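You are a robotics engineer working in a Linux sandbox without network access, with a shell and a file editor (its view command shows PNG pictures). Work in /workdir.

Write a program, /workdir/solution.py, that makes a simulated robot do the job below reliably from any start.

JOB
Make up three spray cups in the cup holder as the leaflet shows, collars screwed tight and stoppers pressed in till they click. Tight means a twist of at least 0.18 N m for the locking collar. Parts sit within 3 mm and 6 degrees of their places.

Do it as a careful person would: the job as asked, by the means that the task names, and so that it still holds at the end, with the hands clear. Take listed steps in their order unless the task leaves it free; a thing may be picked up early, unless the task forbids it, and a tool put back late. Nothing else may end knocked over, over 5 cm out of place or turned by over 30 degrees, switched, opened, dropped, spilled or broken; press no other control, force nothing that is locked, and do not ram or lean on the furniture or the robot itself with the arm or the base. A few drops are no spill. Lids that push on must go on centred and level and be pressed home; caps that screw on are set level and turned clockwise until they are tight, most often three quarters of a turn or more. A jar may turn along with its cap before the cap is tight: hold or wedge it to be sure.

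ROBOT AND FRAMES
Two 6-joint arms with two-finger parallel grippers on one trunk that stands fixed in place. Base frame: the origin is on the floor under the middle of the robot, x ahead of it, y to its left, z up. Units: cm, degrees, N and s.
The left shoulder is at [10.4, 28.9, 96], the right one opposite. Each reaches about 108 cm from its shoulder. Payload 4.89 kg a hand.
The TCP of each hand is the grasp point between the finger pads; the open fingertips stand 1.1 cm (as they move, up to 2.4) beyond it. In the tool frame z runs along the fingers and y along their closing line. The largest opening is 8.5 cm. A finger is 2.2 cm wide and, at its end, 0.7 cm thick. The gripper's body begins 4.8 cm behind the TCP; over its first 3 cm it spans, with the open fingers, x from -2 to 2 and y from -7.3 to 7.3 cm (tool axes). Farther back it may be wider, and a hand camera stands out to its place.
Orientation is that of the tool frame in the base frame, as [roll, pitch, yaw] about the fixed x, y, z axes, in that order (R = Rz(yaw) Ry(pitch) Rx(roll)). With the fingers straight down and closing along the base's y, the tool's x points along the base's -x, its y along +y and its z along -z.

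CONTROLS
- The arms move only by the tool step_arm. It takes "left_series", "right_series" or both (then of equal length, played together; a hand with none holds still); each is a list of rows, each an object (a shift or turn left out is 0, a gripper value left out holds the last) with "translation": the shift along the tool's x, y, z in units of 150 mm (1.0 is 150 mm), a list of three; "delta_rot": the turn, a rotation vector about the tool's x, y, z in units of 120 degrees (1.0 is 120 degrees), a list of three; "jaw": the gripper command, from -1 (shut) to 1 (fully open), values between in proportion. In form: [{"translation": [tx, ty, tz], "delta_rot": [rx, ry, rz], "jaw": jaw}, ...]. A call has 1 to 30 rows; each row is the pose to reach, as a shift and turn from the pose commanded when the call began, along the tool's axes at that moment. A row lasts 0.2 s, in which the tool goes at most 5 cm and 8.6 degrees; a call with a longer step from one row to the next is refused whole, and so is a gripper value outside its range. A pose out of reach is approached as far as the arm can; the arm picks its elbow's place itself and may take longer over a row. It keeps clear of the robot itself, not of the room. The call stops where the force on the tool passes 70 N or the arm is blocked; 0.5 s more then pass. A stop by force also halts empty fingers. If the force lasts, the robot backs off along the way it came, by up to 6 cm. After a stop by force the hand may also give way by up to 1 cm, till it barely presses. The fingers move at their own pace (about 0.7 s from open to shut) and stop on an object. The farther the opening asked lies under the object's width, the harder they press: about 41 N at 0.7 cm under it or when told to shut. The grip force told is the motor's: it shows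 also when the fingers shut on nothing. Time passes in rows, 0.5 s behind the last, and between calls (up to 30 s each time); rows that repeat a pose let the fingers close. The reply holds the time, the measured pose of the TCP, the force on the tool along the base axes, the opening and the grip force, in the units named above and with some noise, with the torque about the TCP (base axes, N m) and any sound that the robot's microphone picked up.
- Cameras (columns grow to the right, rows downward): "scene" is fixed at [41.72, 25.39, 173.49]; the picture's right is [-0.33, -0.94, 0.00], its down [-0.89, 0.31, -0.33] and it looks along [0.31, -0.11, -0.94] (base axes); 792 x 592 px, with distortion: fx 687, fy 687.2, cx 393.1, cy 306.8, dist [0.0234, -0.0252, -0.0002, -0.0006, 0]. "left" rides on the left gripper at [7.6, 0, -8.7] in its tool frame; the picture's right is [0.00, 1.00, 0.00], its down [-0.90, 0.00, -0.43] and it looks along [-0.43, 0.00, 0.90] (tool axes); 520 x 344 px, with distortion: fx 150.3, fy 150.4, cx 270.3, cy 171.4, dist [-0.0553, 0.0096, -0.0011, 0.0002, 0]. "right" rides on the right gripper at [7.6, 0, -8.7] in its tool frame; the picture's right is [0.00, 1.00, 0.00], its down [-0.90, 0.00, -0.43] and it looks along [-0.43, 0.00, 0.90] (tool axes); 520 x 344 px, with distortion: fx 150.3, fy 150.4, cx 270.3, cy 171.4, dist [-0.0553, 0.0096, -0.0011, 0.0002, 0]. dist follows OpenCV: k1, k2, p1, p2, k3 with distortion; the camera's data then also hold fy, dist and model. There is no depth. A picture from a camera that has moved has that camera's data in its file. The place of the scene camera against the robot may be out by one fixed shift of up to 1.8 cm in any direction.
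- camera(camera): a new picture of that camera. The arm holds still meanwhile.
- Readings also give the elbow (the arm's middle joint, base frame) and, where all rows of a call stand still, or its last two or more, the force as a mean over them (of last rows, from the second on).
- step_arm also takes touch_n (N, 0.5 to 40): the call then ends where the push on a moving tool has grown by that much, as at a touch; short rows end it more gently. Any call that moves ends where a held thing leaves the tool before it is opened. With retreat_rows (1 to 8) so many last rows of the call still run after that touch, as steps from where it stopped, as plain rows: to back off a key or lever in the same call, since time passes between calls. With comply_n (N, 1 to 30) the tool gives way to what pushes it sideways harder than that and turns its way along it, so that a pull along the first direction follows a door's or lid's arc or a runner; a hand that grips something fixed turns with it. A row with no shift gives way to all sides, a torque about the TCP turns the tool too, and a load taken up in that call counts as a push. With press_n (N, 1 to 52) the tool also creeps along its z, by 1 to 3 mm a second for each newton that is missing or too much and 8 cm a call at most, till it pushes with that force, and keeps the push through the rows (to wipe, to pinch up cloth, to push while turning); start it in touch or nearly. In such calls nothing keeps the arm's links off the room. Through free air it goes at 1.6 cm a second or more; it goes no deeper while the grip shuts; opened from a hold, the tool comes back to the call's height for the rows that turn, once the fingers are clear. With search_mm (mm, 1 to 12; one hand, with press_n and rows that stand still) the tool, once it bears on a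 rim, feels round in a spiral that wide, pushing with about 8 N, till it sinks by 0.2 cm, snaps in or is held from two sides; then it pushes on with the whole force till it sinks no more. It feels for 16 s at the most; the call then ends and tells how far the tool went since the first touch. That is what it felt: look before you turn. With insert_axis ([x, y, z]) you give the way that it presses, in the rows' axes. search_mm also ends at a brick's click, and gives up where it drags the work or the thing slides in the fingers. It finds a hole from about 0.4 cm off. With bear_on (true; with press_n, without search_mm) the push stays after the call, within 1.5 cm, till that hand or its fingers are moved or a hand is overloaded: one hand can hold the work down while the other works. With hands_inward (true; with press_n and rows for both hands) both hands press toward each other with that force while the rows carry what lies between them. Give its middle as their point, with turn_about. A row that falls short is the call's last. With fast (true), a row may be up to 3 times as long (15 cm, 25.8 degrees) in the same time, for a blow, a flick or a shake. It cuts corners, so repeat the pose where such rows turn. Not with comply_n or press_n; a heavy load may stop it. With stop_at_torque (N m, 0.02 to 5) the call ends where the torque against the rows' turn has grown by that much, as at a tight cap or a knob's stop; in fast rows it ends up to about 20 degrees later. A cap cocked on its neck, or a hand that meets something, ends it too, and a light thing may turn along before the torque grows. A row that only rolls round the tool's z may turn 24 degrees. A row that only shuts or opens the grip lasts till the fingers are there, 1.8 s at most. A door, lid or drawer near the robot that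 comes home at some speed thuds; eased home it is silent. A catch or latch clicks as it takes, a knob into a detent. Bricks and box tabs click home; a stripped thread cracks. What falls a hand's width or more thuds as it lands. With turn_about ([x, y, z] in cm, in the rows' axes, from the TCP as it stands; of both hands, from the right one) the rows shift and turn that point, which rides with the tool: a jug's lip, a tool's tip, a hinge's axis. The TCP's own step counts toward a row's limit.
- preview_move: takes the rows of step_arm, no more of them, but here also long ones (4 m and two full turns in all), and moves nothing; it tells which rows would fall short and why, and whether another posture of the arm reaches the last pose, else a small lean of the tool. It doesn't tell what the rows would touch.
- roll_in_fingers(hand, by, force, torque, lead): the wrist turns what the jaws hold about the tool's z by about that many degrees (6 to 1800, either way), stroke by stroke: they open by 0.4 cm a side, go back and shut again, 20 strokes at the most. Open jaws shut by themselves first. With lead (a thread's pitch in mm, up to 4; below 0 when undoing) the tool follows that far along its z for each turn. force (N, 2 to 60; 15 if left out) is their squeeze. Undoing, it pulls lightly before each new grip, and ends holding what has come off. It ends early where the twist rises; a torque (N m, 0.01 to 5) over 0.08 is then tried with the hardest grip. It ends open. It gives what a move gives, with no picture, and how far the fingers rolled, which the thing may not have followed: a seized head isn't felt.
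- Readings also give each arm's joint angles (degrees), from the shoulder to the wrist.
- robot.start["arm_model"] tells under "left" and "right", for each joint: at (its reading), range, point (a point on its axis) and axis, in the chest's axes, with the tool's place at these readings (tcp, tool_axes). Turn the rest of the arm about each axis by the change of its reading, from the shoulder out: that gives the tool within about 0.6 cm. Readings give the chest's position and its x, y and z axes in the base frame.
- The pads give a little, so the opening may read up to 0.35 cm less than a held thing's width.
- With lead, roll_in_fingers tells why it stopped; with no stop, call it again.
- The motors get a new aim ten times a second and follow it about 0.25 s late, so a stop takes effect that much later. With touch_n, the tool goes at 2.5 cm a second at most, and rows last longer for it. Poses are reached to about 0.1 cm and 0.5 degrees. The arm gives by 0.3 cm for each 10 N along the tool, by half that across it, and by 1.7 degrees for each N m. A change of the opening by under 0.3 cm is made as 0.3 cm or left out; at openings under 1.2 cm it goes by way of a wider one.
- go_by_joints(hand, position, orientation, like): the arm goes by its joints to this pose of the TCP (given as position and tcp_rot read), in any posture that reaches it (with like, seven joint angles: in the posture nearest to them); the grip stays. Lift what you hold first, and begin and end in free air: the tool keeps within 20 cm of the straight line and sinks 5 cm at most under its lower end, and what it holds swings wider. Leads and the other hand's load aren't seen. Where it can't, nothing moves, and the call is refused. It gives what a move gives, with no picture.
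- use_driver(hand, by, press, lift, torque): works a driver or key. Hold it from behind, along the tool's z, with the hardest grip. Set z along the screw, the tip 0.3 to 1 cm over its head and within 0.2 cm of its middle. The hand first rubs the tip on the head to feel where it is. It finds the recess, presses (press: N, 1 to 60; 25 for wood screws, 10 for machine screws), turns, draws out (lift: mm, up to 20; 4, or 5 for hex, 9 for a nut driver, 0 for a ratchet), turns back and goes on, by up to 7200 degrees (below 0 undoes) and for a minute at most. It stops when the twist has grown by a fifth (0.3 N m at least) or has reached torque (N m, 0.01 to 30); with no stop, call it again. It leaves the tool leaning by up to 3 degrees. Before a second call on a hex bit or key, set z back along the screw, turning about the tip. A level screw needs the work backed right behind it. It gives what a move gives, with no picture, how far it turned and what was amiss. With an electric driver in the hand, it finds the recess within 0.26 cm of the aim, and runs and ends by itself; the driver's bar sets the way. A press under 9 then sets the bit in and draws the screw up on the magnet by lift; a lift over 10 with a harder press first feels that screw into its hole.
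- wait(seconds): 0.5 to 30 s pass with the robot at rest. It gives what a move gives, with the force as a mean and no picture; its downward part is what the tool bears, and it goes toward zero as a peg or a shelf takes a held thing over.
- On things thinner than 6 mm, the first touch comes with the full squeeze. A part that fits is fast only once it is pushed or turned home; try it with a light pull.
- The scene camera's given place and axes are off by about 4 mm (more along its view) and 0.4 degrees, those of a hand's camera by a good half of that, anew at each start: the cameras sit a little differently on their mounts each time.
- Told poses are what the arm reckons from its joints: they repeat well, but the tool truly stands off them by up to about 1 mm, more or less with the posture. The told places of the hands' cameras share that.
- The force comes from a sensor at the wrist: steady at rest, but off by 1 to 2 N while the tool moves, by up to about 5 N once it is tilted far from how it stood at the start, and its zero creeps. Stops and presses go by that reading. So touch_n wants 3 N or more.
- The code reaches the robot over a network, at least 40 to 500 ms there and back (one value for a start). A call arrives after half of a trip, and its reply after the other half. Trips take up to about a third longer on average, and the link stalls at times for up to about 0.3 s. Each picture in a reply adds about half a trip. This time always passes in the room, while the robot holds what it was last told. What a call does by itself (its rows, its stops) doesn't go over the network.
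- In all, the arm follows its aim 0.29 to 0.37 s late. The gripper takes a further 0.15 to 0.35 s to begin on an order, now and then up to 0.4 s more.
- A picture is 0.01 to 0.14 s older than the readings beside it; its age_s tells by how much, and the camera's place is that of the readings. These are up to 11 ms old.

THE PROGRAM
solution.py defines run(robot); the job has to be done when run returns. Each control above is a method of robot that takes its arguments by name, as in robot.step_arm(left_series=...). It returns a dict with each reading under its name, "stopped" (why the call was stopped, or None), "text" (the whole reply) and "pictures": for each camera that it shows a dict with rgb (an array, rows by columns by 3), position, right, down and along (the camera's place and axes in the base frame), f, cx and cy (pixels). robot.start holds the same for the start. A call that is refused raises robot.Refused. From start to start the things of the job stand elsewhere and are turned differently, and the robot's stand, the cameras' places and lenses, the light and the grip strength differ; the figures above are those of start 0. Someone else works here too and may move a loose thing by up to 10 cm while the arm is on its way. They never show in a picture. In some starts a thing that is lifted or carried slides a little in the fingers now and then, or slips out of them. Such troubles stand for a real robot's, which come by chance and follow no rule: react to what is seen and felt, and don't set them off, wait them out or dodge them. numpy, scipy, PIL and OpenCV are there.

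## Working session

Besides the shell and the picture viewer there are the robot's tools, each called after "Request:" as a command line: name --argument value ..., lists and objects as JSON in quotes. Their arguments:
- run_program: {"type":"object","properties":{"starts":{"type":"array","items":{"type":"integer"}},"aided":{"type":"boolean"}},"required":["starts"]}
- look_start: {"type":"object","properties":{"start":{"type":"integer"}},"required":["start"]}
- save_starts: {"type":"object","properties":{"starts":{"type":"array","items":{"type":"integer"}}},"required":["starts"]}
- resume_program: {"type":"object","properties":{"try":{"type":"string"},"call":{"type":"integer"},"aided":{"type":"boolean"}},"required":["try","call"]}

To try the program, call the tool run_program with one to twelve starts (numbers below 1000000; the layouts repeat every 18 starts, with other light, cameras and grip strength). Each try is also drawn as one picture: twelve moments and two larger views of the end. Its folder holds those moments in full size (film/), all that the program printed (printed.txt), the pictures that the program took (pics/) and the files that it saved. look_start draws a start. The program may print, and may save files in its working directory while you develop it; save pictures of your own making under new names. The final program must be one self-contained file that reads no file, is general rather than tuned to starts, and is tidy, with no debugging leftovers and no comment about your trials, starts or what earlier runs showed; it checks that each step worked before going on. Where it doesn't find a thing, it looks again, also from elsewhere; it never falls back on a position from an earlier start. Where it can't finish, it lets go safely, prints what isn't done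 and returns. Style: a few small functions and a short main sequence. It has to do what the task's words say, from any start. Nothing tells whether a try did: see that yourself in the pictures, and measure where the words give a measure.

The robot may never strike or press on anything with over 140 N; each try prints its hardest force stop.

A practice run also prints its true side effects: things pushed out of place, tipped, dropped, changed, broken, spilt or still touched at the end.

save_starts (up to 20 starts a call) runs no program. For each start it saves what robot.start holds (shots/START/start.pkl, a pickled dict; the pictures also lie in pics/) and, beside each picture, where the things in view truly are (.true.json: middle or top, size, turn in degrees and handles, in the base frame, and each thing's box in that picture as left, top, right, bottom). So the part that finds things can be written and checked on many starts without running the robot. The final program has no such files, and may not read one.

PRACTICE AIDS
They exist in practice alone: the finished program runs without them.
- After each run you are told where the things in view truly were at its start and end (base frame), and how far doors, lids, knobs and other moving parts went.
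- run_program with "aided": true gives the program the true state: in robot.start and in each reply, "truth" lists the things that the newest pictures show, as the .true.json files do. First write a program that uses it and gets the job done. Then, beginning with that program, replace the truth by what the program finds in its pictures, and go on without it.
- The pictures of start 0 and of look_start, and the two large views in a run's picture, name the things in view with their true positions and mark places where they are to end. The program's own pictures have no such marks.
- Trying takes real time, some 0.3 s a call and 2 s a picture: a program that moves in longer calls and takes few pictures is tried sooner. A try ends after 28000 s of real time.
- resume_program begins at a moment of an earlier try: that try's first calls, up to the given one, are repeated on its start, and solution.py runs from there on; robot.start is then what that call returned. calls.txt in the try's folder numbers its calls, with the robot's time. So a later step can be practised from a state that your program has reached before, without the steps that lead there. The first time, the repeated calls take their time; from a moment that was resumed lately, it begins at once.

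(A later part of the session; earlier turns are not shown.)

Request:
run_program --starts '[1009,1012,1013,1014,1015,1016,1017,1018,1019,1020,1021,1022]' --aided true

```text
start 1009: the program ran to its end; ended at 1333 s after 572 calls; force stops 0; side effects: none; picture: runs/041_start1009/film.png
truly, at the start (base frame, cm): outer cup middle [54.6, 44.3, 76.3], turned 85.0 degrees; cup liner middle [71.9, 48.7, 78.6], turned 83.0 degrees; strainer lid middle [62.7, -10.7, 77.0], turned -90.0 degrees; outer cup middle [64.7, 37.0, 78.8], turned -90.0 degrees; cup liner middle [60.8, 21.7, 77.4], turned 24.0 degrees; strainer lid middle [62.7, -19.5, 77.0], turned -90.0 degrees; outer cup middle [75.1, 37.5, 78.8], turned 139.0 degrees; cup liner middle [81.2, 34.0, 76.1], turned 114.0 degrees; strainer lid middle [60.7, -30.2, 77.0], turned -126.0 degrees; locking collar middle [71.3, -10.7, 76.0], turned -90.0 degrees; spout stopper middle [77.7, -15.3, 76.1], turned -60.0 degrees; locking collar middle [71.3, -19.5, 76.0], turned -90.0 degrees; spout stopper middle [78.3, -19.5, 76.4], turned -90.0 degrees; locking collar middle [69.4, -32.6, 75.8], turned -112.0 degrees; spout stopper middle [85.8, -30.5, 74.9], turned 151.0 degrees; cup board middle [68.9, 37.0, 74.6], turned -90.0 degrees
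truly, at the end (base frame, cm): outer cup middle [73.0, 17.8, 78.6], turned 60.0 degrees; cup liner middle [73.0, 9.0, 78.9], turned -86.0 degrees; strainer lid middle [73.0, 17.8, 83.4], turned 172.0 degrees; outer cup middle [73.0, 0.2, 78.6], turned 117.0 degrees; cup liner middle [73.0, 0.2, 78.9], turned -137.0 degrees; strainer lid middle [72.9, 9.0, 83.4], turned 169.0 degrees; outer cup middle [73.0, 9.0, 78.6], turned -59.0 degrees; cup liner middle [73.0, 17.8, 78.9], turned -52.0 degrees; strainer lid middle [73.0, 0.2, 83.4], turned 137.0 degrees; locking collar middle [73.0, 9.0, 82.2], turned 177.0 degrees; spout stopper middle [72.9, 9.0, 85.6], turned -174.0 degrees; locking collar middle [73.0, 17.8, 82.2], turned 157.0 degrees; spout stopper middle [73.0, 17.8, 85.6], turned -63.0 degrees; locking collar middle [73.0, 0.2, 82.2], turned -97.0 degrees; spout stopper middle [73.0, 0.2, 85.6], turned -117.0 degrees; cup board middle [68.9, 37.0, 74.6], turned -90.0 degrees

start 1012: the program ran to its end; ended at 1749 s after 704 calls; force stops 0; side effects: none; picture: runs/041_start1012/film.png
truly, at the start (base frame, cm): outer cup middle [69.5, 37.7, 78.8], turned -150.0 degrees; cup liner middle [82.5, 35.9, 76.1], turned -80.0 degrees; strainer lid middle [62.9, -18.8, 77.0], turned 167.0 degrees; outer cup middle [64.7, 27.0, 78.8], turned -90.0 degrees; cup liner middle [76.6, 27.5, 78.6], turned -69.0 degrees; strainer lid middle [62.7, -29.5, 77.0], turned -90.0 degrees; outer cup middle [63.4, 9.5, 76.3], turned -11.0 degrees; cup liner middle [75.4, 17.4, 78.6], turned -146.0 degrees; strainer lid middle [60.4, -43.3, 76.5], turned -76.0 degrees; locking collar middle [71.3, -20.7, 76.0], turned -90.0 degrees; spout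 stopper middle [78.3, -20.7, 76.4], turned -90.0 degrees; locking collar middle [72.4, -30.3, 76.0], turned 104.0 degrees; spout stopper middle [78.1, -27.0, 76.1], turned 168.0 degrees; locking collar middle [74.5, -41.7, 76.0], turned -118.0 degrees; spout stopper middle [80.8, -38.6, 76.1], turned -102.0 degrees; cup board middle [68.9, 27.0, 74.6], turned -90.0 degrees
truly, at the end (base frame, cm): outer cup middle [73.0, -0.9, 78.6], turned 16.0 degrees; cup liner middle [73.0, 7.8, 78.9], turned 64.0 degrees; strainer lid middle [73.0, 7.8, 83.4], turned 65.0 degrees; outer cup middle [73.0, -9.7, 78.6], turned 122.0 degrees; cup liner middle [73.0, -9.7, 78.9], turned 140.0 degrees; strainer lid middle [72.9, -0.9, 83.4], turned -173.0 degrees; outer cup middle [73.0, 7.8, 78.6], turned -142.0 degrees; cup liner middle [72.9, -0.9, 78.9], turned -136.0 degrees; strainer lid middle [73.0, -9.7, 83.4], turned 65.0 degrees; locking collar middle [73.0, -0.9, 82.2], turned 164.0 degrees; spout stopper middle [73.0, 7.8, 85.6], turned -63.0 degrees; locking collar middle [73.0, 7.8, 82.2], turned 24.0 degrees; spout stopper middle [72.9, -0.9, 85.6], turned -168.0 degrees; locking collar middle [73.0, -9.7, 82.2], turned 162.0 degrees; spout stopper middle [73.0, -9.7, 85.6], turned 121.0 degrees; lid board middle [69.9, -29.5, 75.0], turned -90.0 degrees
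liner 2: stopped in row 3 (left hand): the held thing left the tool; the commanded pose is now the measured one
lid 1: the part slipped out
lid 1: a part is no longer where it was

start 1013: the program ran to its end; ended at 1138 s after 530 calls; force stops 0; side effects: none; picture: runs/041_start1013/film.png
truly, at the start (base frame, cm): outer cup middle [54.7, 35.1, 78.8], turned -90.0 degrees; cup liner middle [65.4, 34.8, 78.6], turned -36.0 degrees; strainer lid middle [52.7, -20.7, 77.0], turned -90.0 degrees; outer cup middle [54.7, 27.0, 78.8], turned -90.0 degrees; cup liner middle [73.7, 25.9, 76.1], turned -101.0 degrees; strainer lid middle [54.0, -29.9, 77.0], turned -74.0 degrees; outer cup middle [54.6, 16.6, 78.8], turned -179.0 degrees; cup liner middle [61.5, 16.2, 78.6], turned 170.0 degrees; strainer lid middle [51.5, -41.8, 77.0], turned -87.0 degrees; locking collar middle [62.2, -18.5, 76.0], turned 171.0 degrees; spout stopper middle [66.8, -25.0, 76.1], turned -46.0 degrees; locking collar middle [61.3, -29.5, 76.0], turned -90.0 degrees; spout stopper middle [68.3, -29.5, 76.4], turned -90.0 degrees; locking collar middle [60.8, -41.3, 76.0], turned 35.0 degrees; spout stopper middle [73.5, -41.2, 74.9], turned 111.0 degrees; cup board middle [58.9, 27.0, 74.6], turned -90.0 degrees
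truly, at the end (base frame, cm): outer cup middle [62.9, -0.9, 78.6], turned 41.0 degrees; cup liner middle [62.9, -9.7, 78.9], turned 144.0 degrees; strainer lid middle [62.9, -0.9, 83.4], turned 152.0 degrees; outer cup middle [62.9, 7.8, 78.6], turned 89.0 degrees; cup liner middle [62.9, 7.9, 78.9], turned 44.0 degrees; strainer lid middle [62.9, 7.9, 83.4], turned -168.0 degrees; outer cup middle [62.9, -9.7, 78.6], turned 47.0 degrees; cup liner middle [62.9, -0.8, 78.9], turned 55.0 degrees; strainer lid middle [62.9, -9.7, 83.4], turned -172.0 degrees; locking collar middle [62.9, -9.7, 82.2], turned 78.0 degrees; spout stopper middle [62.9, -0.9, 85.6], turned -148.0 degrees; locking collar middle [62.9, -0.9, 82.2], turned -158.0 degrees; spout stopper middle [62.9, 7.9, 85.6], turned 4.0 degrees; locking collar middle [62.9, 7.8, 82.2], turned -10.0 degrees; spout stopper middle [62.9, -9.7, 85.6], turned -71.0 degrees; cup board middle [58.9, 27.0, 74.6], turned -90.0 degrees

start 1014: the program ran to its end; ended at 1406 s after 605 calls; force stops 0; side effects: none; picture: runs/041_start1014/film.png
truly, at the start (base frame, cm): outer cup middle [70.6, 48.5, 76.3], turned 0.0 degrees; cup liner middle [78.1, 40.1, 78.6], turned -90.0 degrees; strainer lid middle [67.8, -17.1, 77.0], turned -87.0 degrees; outer cup middle [73.6, 31.1, 78.8], turned 2.0 degrees; cup liner middle [81.5, 31.9, 78.6], turned -96.0 degrees; strainer lid middle [68.2, -25.9, 77.0], turned -87.0 degrees; outer cup middle [66.1, 29.4, 78.8], turned 91.0 degrees; cup liner middle [85.9, 24.4, 76.1], turned -90.0 degrees; strainer lid middle [63.5, -35.8, 76.5], turned 14.0 degrees; locking collar middle [76.4, -16.7, 76.0], turned -87.0 degrees; spout stopper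 middle [81.9, -13.8, 76.1], turned 127.0 degrees; locking collar middle [76.8, -25.5, 76.0], turned -87.0 degrees; spout stopper middle [82.3, -21.3, 76.1], turned -79.0 degrees; locking collar middle [77.2, -34.3, 76.0], turned -87.0 degrees; spout stopper middle [88.1, -38.2, 74.9], turned -67.0 degrees; lid board middle [75.4, -25.6, 75.0], turned -87.0 degrees
truly, at the end (base frame, cm): outer cup middle [78.0, 12.7, 78.6], turned 38.0 degrees; cup liner middle [78.0, 3.9, 78.9], turned 93.0 degrees; strainer lid middle [78.0, 3.9, 83.4], turned 156.0 degrees; outer cup middle [78.0, 3.9, 78.6], turned -157.0 degrees; cup liner middle [78.0, -4.9, 78.9], turned 116.0 degrees; strainer lid middle [78.0, 12.7, 83.4], turned 179.0 degrees; outer cup middle [78.0, -4.8, 78.6], turned -50.0 degrees; cup liner middle [78.1, 12.7, 78.9], turned -29.0 degrees; strainer lid middle [78.0, -4.9, 83.4], turned -88.0 degrees; locking collar middle [78.0, 3.9, 82.2], turned 173.0 degrees; spout stopper middle [78.0, -4.9, 85.6], turned -166.0 degrees; locking collar middle [78.0, -4.8, 82.2], turned -155.0 degrees; spout stopper middle [78.0, 12.7, 85.6], turned -170.0 degrees; locking collar middle [78.0, 12.7, 82.2], turned 149.0 degrees; spout stopper middle [78.0, 3.9, 85.6], turned -100.0 degrees; lid board middle [75.4, -25.6, 75.0], turned -87.0 degrees

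start 1015: the program ran to its end; ended at 1878 s after 799 calls; force stops 0; side effects: none; picture: runs/041_start1015/film.png
truly, at the start (base frame, cm): outer cup middle [69.6, 35.7, 78.8], turned 75.0 degrees; cup liner middle [78.7, 43.4, 76.1], turned -17.0 degrees; strainer lid middle [62.7, -20.7, 77.0], turned -90.0 degrees; outer cup middle [64.8, 27.3, 78.8], turned -131.0 degrees; cup liner middle [75.4, 26.4, 78.6], turned -99.0 degrees; strainer lid middle [63.6, -28.3, 77.0], turned 166.0 degrees; outer cup middle [63.3, 13.6, 77.6], turned 137.0 degrees; cup liner middle [74.1, 18.4, 78.6], turned -99.0 degrees; strainer lid middle [62.7, -38.3, 77.0], turned -90.0 degrees; locking collar middle [71.3, -20.7, 76.0], turned -90.0 degrees; spout stopper middle [76.5, -23.9, 76.1], turned 128.0 degrees; locking collar middle [71.3, -29.5, 76.0], turned -90.0 degrees; spout stopper middle [78.3, -31.7, 76.1], turned 19.0 degrees; locking collar middle [71.3, -38.3, 76.0], turned -90.0 degrees; spout stopper middle [82.4, -37.2, 74.9], turned -14.0 degrees; lid board middle [69.9, -29.5, 75.0], turned -90.0 degrees
truly, at the end (base frame, cm): outer cup middle [73.0, 7.8, 78.6], turned -70.0 degrees; cup liner middle [72.9, 7.8, 78.9], turned 39.0 degrees; strainer lid middle [73.0, -9.7, 83.4], turned 158.0 degrees; outer cup middle [73.0, -0.9, 78.6], turned 31.0 degrees; cup liner middle [72.9, -9.7, 78.9], turned 51.0 degrees; strainer lid middle [72.9, -0.9, 83.4], turned 8.0 degrees; outer cup middle [72.9, -9.7, 78.6], turned 1.0 degrees; cup liner middle [72.9, -0.9, 78.9], turned 160.0 degrees; strainer lid middle [72.9, 7.8, 83.4], turned 176.0 degrees; locking collar middle [72.9, -9.7, 82.2], turned -103.0 degrees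; spout stopper middle [72.9, 7.8, 85.6], turned 70.0 degrees; locking collar middle [73.0, -0.9, 82.2], turned 165.0 degrees; spout stopper middle [72.9, -0.9, 85.6], turned 169.0 degrees; locking collar middle [73.0, 7.8, 82.2], turned -124.0 degrees; spout stopper middle [73.0, -9.7, 85.6], turned 139.0 degrees; lid board middle [69.9, -29.5, 75.0], turned -90.0 degrees
liner 2: stopped in row 2 (left hand): the held thing left the tool; the commanded pose is now the measured one
liner 3: the top of the stack is not as it should be
lid 2: the lid is not in the fingers as it should be

start 1016: the program ran to its end; ended at 1381 s after 579 calls; force stops 0; side effects: none; picture: runs/041_start1016/film.png
truly, at the start (base frame, cm): outer cup middle [64.7, 40.1, 78.8], turned -90.0 degrees; cup liner middle [81.1, 41.3, 76.1], turned -97.0 degrees; strainer lid middle [62.7, -15.7, 77.0], turned -90.0 degrees; outer cup middle [64.7, 32.0, 78.8], turned -90.0 degrees; cup liner middle [82.2, 31.4, 76.1], turned 116.0 degrees; strainer lid middle [62.9, -25.5, 77.0], turned 96.0 degrees; outer cup middle [63.7, 16.6, 77.6], turned 162.0 degrees; cup liner middle [73.1, 23.9, 78.6], turned -90.0 degrees; strainer lid middle [60.2, -38.4, 76.4], turned -77.0 degrees; locking collar middle [71.3, -15.7, 76.0], turned -90.0 degrees; spout stopper middle [77.6, -20.1, 76.1], turned -51.0 degrees; locking collar middle [71.3, -24.5, 76.0], turned -90.0 degrees; spout stopper middle [78.3, -24.5, 76.4], turned -90.0 degrees; locking collar middle [72.2, -36.5, 76.0], turned -176.0 degrees; spout stopper middle [78.3, -33.3, 76.4], turned -90.0 degrees; cup board middle [68.9, 32.0, 74.6], turned -90.0 degrees
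truly, at the end (base frame, cm): outer cup middle [73.0, 4.0, 78.6], turned 25.0 degrees; cup liner middle [72.9, 4.1, 78.9], turned 169.0 degrees; strainer lid middle [72.9, 4.1, 83.4], turned 169.0 degrees; outer cup middle [73.0, 12.9, 78.6], turned 136.0 degrees; cup liner middle [73.0, 12.8, 78.9], turned -92.0 degrees; strainer lid middle [73.0, 12.8, 83.4], turned 1.0 degrees; outer cup middle [72.9, -4.7, 78.6], turned 17.0 degrees; cup liner middle [72.9, -4.7, 78.9], turned 112.0 degrees; strainer lid middle [72.9, -4.6, 83.4], turned -91.0 degrees; locking collar middle [72.9, -4.7, 82.2], turned -101.0 degrees; spout stopper middle [72.9, -4.6, 85.6], turned -148.0 degrees; locking collar middle [73.0, 4.0, 82.2], turned 161.0 degrees; spout stopper middle [72.9, 4.1, 85.6], turned -72.0 degrees; locking collar middle [73.0, 12.9, 82.2], turned 103.0 degrees; spout stopper middle [73.0, 12.8, 85.6], turned -58.0 degrees; cup board middle [68.9, 32.0, 74.6], turned -90.0 degrees

start 1017: the program ran to its end; ended at 1127 s after 485 calls; force stops 0; side effects: none; picture: runs/041_start1017/film.png
truly, at the start (base frame, cm): outer cup middle [59.7, 40.1, 78.8], turned -90.0 degrees; cup liner middle [71.2, 39.5, 78.6], turned 62.0 degrees; strainer lid middle [57.7, -15.7, 77.0], turned -90.0 degrees; outer cup middle [59.7, 32.0, 78.8], turned -90.0 degrees; cup liner middle [72.1, 31.2, 78.6], turned -88.0 degrees; strainer lid middle [57.6, -23.7, 77.0], turned 39.0 degrees; outer cup middle [55.7, 22.6, 78.8], turned -39.0 degrees; cup liner middle [68.1, 23.9, 78.6], turned -90.0 degrees; strainer lid middle [54.6, -35.3, 77.0], turned -146.0 degrees; locking collar middle [67.2, -15.6, 76.0], turned -3.0 degrees; spout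 stopper middle [73.3, -15.7, 76.4], turned -90.0 degrees; locking collar middle [66.3, -24.5, 76.0], turned -90.0 degrees; spout stopper middle [73.3, -24.5, 76.4], turned -90.0 degrees; locking collar middle [66.3, -33.3, 76.0], turned -90.0 degrees; spout stopper middle [73.3, -33.3, 76.4], turned -90.0 degrees; cup board middle [63.9, 32.0, 74.6], turned -90.0 degrees
truly, at the end (base frame, cm): outer cup middle [67.9, 3.9, 78.6], turned 23.0 degrees; cup liner middle [67.8, 12.7, 78.9], turned -108.0 degrees; strainer lid middle [68.0, -4.8, 83.4], turned 155.0 degrees; outer cup middle [67.8, 12.7, 78.6], turned 134.0 degrees; cup liner middle [67.9, 3.8, 78.9], turned 162.0 degrees; strainer lid middle [67.8, 3.8, 83.4], turned -53.0 degrees; outer cup middle [68.0, -4.7, 78.6], turned 151.0 degrees; cup liner middle [68.0, -4.7, 78.9], turned 73.0 degrees; strainer lid middle [67.8, 12.6, 83.4], turned 134.0 degrees; locking collar middle [68.0, -4.7, 82.2], turned -106.0 degrees; spout stopper middle [67.8, 12.6, 85.6], turned -70.0 degrees; locking collar middle [67.9, 3.9, 82.2], turned 165.0 degrees; spout stopper middle [67.8, 3.8, 85.6], turned -73.0 degrees; locking collar middle [67.8, 12.7, 82.2], turned -124.0 degrees; spout stopper middle [68.0, -4.8, 85.6], turned -69.0 degrees; cup board middle [63.9, 32.0, 74.6], turned -90.0 degrees

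start 1018: the program ran to its end; ended at 1283 s after 543 calls; force stops 0; side effects: none; picture: runs/041_start1018/film.png
truly, at the start (base frame, cm): outer cup middle [70.6, 38.6, 78.8], turned -52.0 degrees; cup liner middle [80.4, 37.8, 78.6], turned -13.0 degrees; strainer lid middle [67.7, -20.7, 77.0], turned -90.0 degrees; outer cup middle [71.2, 22.2, 78.8], turned 114.0 degrees; cup liner middle [67.4, 13.1, 77.4], turned -9.0 degrees; strainer lid middle [67.7, -29.5, 77.0], turned -90.0 degrees; outer cup middle [81.4, 18.6, 78.8], turned 179.0 degrees; cup liner middle [79.8, 26.2, 78.6], turned 57.0 degrees; strainer lid middle [66.1, -41.6, 77.0], turned 156.0 degrees; locking collar middle [76.3, -20.7, 76.0], turned -90.0 degrees; spout stopper middle [83.3, -20.7, 76.4], turned -90.0 degrees; locking collar middle [76.3, -29.5, 76.0], turned -90.0 degrees; spout stopper middle [82.1, -27.8, 76.1], turned 63.0 degrees; locking collar middle [77.9, -39.6, 76.0], turned 37.0 degrees; spout stopper middle [83.6, -43.1, 75.2], turned -179.0 degrees; lid board middle [74.9, -29.5, 75.0], turned -90.0 degrees
truly, at the end (base frame, cm): outer cup middle [78.0, -9.8, 78.6], turned 151.0 degrees; cup liner middle [77.9, 7.8, 78.9], turned -175.0 degrees; strainer lid middle [77.9, 7.8, 83.4], turned 170.0 degrees; outer cup middle [78.0, -1.1, 78.6], turned -66.0 degrees; cup liner middle [78.0, -9.8, 78.9], turned -120.0 degrees; strainer lid middle [78.0, -1.1, 83.4], turned 173.0 degrees; outer cup middle [77.9, 7.8, 78.6], turned 43.0 degrees; cup liner middle [78.0, -1.1, 78.9], turned -98.0 degrees; strainer lid middle [78.1, -9.8, 83.4], turned 58.0 degrees; locking collar middle [78.0, -9.8, 82.2], turned -175.0 degrees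; spout stopper middle [77.9, 7.8, 85.6], turned -76.0 degrees; locking collar middle [78.0, -1.1, 82.2], turned 178.0 degrees; spout stopper middle [78.1, -9.8, 85.6], turned 178.0 degrees; locking collar middle [77.9, 7.8, 82.2], turned -36.0 degrees; spout stopper middle [78.0, -1.1, 85.6], turned -101.0 degrees; lid board middle [74.9, -29.5, 75.0], turned -90.0 degrees

start 1019: the program ran to its end; ended at 1363 s after 597 calls; force stops 0; side effects: none; picture: runs/041_start1019/film.png
truly, at the start (base frame, cm): outer cup middle [60.8, 38.9, 78.8], turned -154.0 degrees; cup liner middle [68.7, 36.7, 78.6], turned 162.0 degrees; strainer lid middle [62.7, -20.7, 77.0], turned -90.0 degrees; outer cup middle [65.4, 22.9, 78.8], turned -64.0 degrees; cup liner middle [76.9, 26.1, 78.6], turned 73.0 degrees; strainer lid middle [62.7, -29.5, 77.0], turned -90.0 degrees; outer cup middle [64.0, 12.7, 77.6], turned 89.0 degrees; cup liner middle [82.1, 20.3, 76.1], turned 98.0 degrees; strainer lid middle [62.7, -38.3, 77.0], turned -90.0 degrees; locking collar middle [72.2, -19.4, 76.0], turned -4.0 degrees; spout stopper middle [78.3, -20.7, 76.4], turned -90.0 degrees; locking collar middle [71.3, -29.5, 76.0], turned -90.0 degrees; spout stopper middle [77.0, -31.5, 76.1], turned -163.0 degrees; locking collar middle [70.8, -39.4, 76.0], turned 1.0 degrees; spout stopper middle [76.6, -39.7, 76.1], turned -175.0 degrees; cup board middle [68.9, 27.0, 74.6], turned -90.0 degrees
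truly, at the end (base frame, cm): outer cup middle [73.0, -1.0, 78.6], turned 10.0 degrees; cup liner middle [73.0, -1.0, 78.9], turned 2.0 degrees; strainer lid middle [73.0, -9.8, 83.4], turned 163.0 degrees; outer cup middle [73.0, 7.8, 78.6], turned 121.0 degrees; cup liner middle [73.0, -9.8, 78.9], turned -81.0 degrees; strainer lid middle [73.0, 7.7, 83.4], turned 178.0 degrees; outer cup middle [73.0, -9.8, 78.6], turned -53.0 degrees; cup liner middle [73.0, 7.7, 78.9], turned -140.0 degrees; strainer lid middle [72.9, -1.0, 83.4], turned 177.0 degrees; locking collar middle [73.0, -9.8, 82.2], turned -95.0 degrees; spout stopper middle [73.0, 7.7, 85.6], turned -77.0 degrees; locking collar middle [73.0, -1.0, 82.2], turned -156.0 degrees; spout stopper middle [73.0, -9.8, 85.6], turned -69.0 degrees; locking collar middle [73.0, 7.8, 82.2], turned -65.0 degrees; spout stopper middle [72.9, -1.0, 85.6], turned -164.0 degrees; cup board middle [68.9, 27.0, 74.6], turned -90.0 degrees
liner 1: the top of the stack is not as it should be

start 1020: the program ran to its end; ended at 1615 s after 646 calls; force stops 0; side effects: none; picture: runs/041_start1020/film.png
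truly, at the start (base frame, cm): outer cup middle [70.0, 49.0, 76.3], turned 10.0 degrees; cup liner middle [82.0, 43.5, 78.6], turned 5.0 degrees; strainer lid middle [72.8, -18.8, 77.0], turned 14.0 degrees; outer cup middle [71.7, 32.8, 78.8], turned -99.0 degrees; cup liner middle [93.4, 31.4, 76.1], turned -86.0 degrees; strainer lid middle [72.1, -26.9, 77.0], turned -173.0 degrees; outer cup middle [70.8, 23.9, 78.8], turned -61.0 degrees; cup liner middle [86.6, 23.3, 78.6], turned -179.0 degrees; strainer lid middle [70.5, -38.4, 76.5], turned 40.0 degrees; locking collar middle [81.3, -15.7, 76.0], turned -90.0 degrees; spout stopper middle [88.3, -15.7, 76.4], turned -90.0 degrees; locking collar middle [81.3, -24.5, 76.0], turned -90.0 degrees; spout stopper middle [88.3, -24.5, 76.4], turned -90.0 degrees; locking collar middle [80.2, -36.8, 76.0], turned 75.0 degrees; spout stopper middle [93.5, -15.1, 74.9], turned 80.0 degrees; cup board middle [78.9, 32.0, 74.6], turned -90.0 degrees
truly, at the end (base frame, cm): outer cup middle [83.0, 12.7, 78.6], turned 106.0 degrees; cup liner middle [83.0, -4.8, 78.9], turned -145.0 degrees; strainer lid middle [83.0, 12.8, 83.4], turned -73.0 degrees; outer cup middle [83.0, 4.0, 78.6], turned 80.0 degrees; cup liner middle [82.9, 12.7, 78.9], turned 60.0 degrees; strainer lid middle [82.9, 3.9, 83.4], turned 91.0 degrees; outer cup middle [83.0, -4.7, 78.6], turned 138.0 degrees; cup liner middle [82.9, 3.9, 78.9], turned 10.0 degrees; strainer lid middle [83.0, -4.8, 83.4], turned 43.0 degrees; locking collar middle [83.0, 12.7, 82.2], turned -168.0 degrees; spout stopper middle [83.0, 12.8, 85.6], turned -68.0 degrees; locking collar middle [83.0, 4.0, 82.2], turned -106.0 degrees; spout stopper middle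 [82.9, 3.9, 85.6], turned -66.0 degrees; locking collar middle [83.0, -4.7, 82.2], turned 16.0 degrees; spout stopper middle [83.0, -4.8, 85.6], turned 127.0 degrees; cup board middle [78.9, 32.0, 74.6], turned -90.0 degrees
collar 3: the hand met something at the collar

start 1021: the program ran to its end; ended at 1283 s after 573 calls; force stops 0; side effects: none; picture: runs/041_start1021/film.png
truly, at the start (base frame, cm): outer cup middle [59.6, 43.9, 76.3], turned 4.0 degrees; cup liner middle [72.1, 34.1, 78.6], turned 153.0 degrees; strainer lid middle [57.7, -20.7, 77.0], turned -90.0 degrees; outer cup middle [58.7, 26.9, 78.8], turned 163.0 degrees; cup liner middle [70.5, 26.8, 78.6], turned 173.0 degrees; strainer lid middle [59.5, -28.9, 77.0], turned -90.0 degrees; outer cup middle [56.5, 19.5, 78.8], turned -79.0 degrees; cup liner middle [75.6, 18.3, 77.3], turned 98.0 degrees; strainer lid middle [58.1, -40.4, 77.0], turned -160.0 degrees; locking collar middle [67.5, -19.6, 76.0], turned 16.0 degrees; spout stopper middle [73.3, -20.7, 76.4], turned -90.0 degrees; locking collar middle [66.3, -29.5, 76.0], turned -90.0 degrees; spout stopper middle [73.3, -29.5, 76.4], turned -90.0 degrees; locking collar middle [66.6, -41.2, 76.0], turned -62.0 degrees; spout stopper middle [77.7, -32.6, 74.9], turned -21.0 degrees; cup board middle [63.9, 27.0, 74.6], turned -90.0 degrees
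truly, at the end (base frame, cm): outer cup middle [68.0, 7.8, 78.6], turned 66.0 degrees; cup liner middle [67.9, -9.6, 78.9], turned -61.0 degrees; strainer lid middle [68.0, 7.8, 83.4], turned 167.0 degrees; outer cup middle [67.9, -9.7, 78.6], turned -45.0 degrees; cup liner middle [67.9, -1.0, 78.9], turned 9.0 degrees; strainer lid middle [68.0, -9.6, 83.4], turned 167.0 degrees; outer cup middle [67.9, -1.0, 78.6], turned 105.0 degrees; cup liner middle [68.0, 7.8, 78.9], turned -46.0 degrees; strainer lid middle [67.9, -1.0, 83.4], turned 104.0 degrees; locking collar middle [67.9, -9.7, 82.2], turned -6.0 degrees; spout stopper middle [67.9, -1.0, 85.6], turned -84.0 degrees; locking collar middle [67.9, -1.0, 82.2], turned -160.0 degrees; spout stopper middle [68.0, 7.8, 85.6], turned -61.0 degrees; locking collar middle [68.0, 7.8, 82.2], turned -113.0 degrees; spout stopper middle [68.0, -9.6, 85.6], turned -37.0 degrees; cup board middle [63.9, 27.0, 74.6], turned -90.0 degrees
stopper 1: the hand met something at the stopper

start 1022: the program ran to its end; ended at 1275 s after 557 calls; force stops 0; side effects: none; picture: runs/041_start1022/film.png
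truly, at the start (base frame, cm): outer cup middle [67.4, 37.1, 78.8], turned 104.0 degrees; cup liner middle [78.4, 37.7, 78.6], turned -60.0 degrees; strainer lid middle [68.3, -20.0, 77.0], turned -93.0 degrees; outer cup middle [66.9, 28.2, 78.8], turned 100.0 degrees; cup liner middle [78.1, 27.0, 78.6], turned -90.0 degrees; strainer lid middle [67.9, -28.8, 77.0], turned -93.0 degrees; outer cup middle [69.0, 10.5, 76.3], turned 180.0 degrees; cup liner middle [78.1, 18.9, 78.6], turned -90.0 degrees; strainer lid middle [67.1, -40.7, 77.0], turned 38.0 degrees; locking collar middle [75.4, -21.1, 76.0], turned -89.0 degrees; spout stopper middle [79.8, -22.2, 76.1], turned 142.0 degrees; locking collar middle [76.5, -29.2, 76.0], turned -93.0 degrees; spout stopper middle [82.2, -24.9, 76.1], turned 110.0 degrees; locking collar middle [76.0, -38.0, 76.0], turned -93.0 degrees; spout stopper middle [83.0, -38.3, 76.4], turned -93.0 degrees; lid board middle [75.1, -29.1, 75.0], turned -93.0 degrees
truly, at the end (base frame, cm): outer cup middle [78.0, -1.0, 78.6], turned -87.0 degrees; cup liner middle [78.0, -9.7, 78.9], turned 142.0 degrees; strainer lid middle [78.1, -9.7, 83.4], turned 149.0 degrees; outer cup middle [78.0, -9.7, 78.6], turned -52.0 degrees; cup liner middle [78.0, 7.8, 78.9], turned 90.0 degrees; strainer lid middle [78.0, -0.9, 83.4], turned 165.0 degrees; outer cup middle [78.0, 7.8, 78.6], turned 139.0 degrees; cup liner middle [78.0, -1.0, 78.9], turned 160.0 degrees; strainer lid middle [77.9, 7.8, 83.4], turned -46.0 degrees; locking collar middle [78.0, -9.7, 82.2], turned -180.0 degrees; spout stopper middle [78.0, -0.9, 85.6], turned -9.0 degrees; locking collar middle [78.0, -1.0, 82.2], turned 147.0 degrees; spout stopper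 middle [78.1, -9.7, 85.6], turned -164.0 degrees; locking collar middle [78.0, 7.8, 82.2], turned -121.0 degrees; spout stopper middle [77.9, 7.8, 85.6], turned -62.0 degrees; cup board middle [73.9, 27.0, 74.6], turned -90.0 degrees
```

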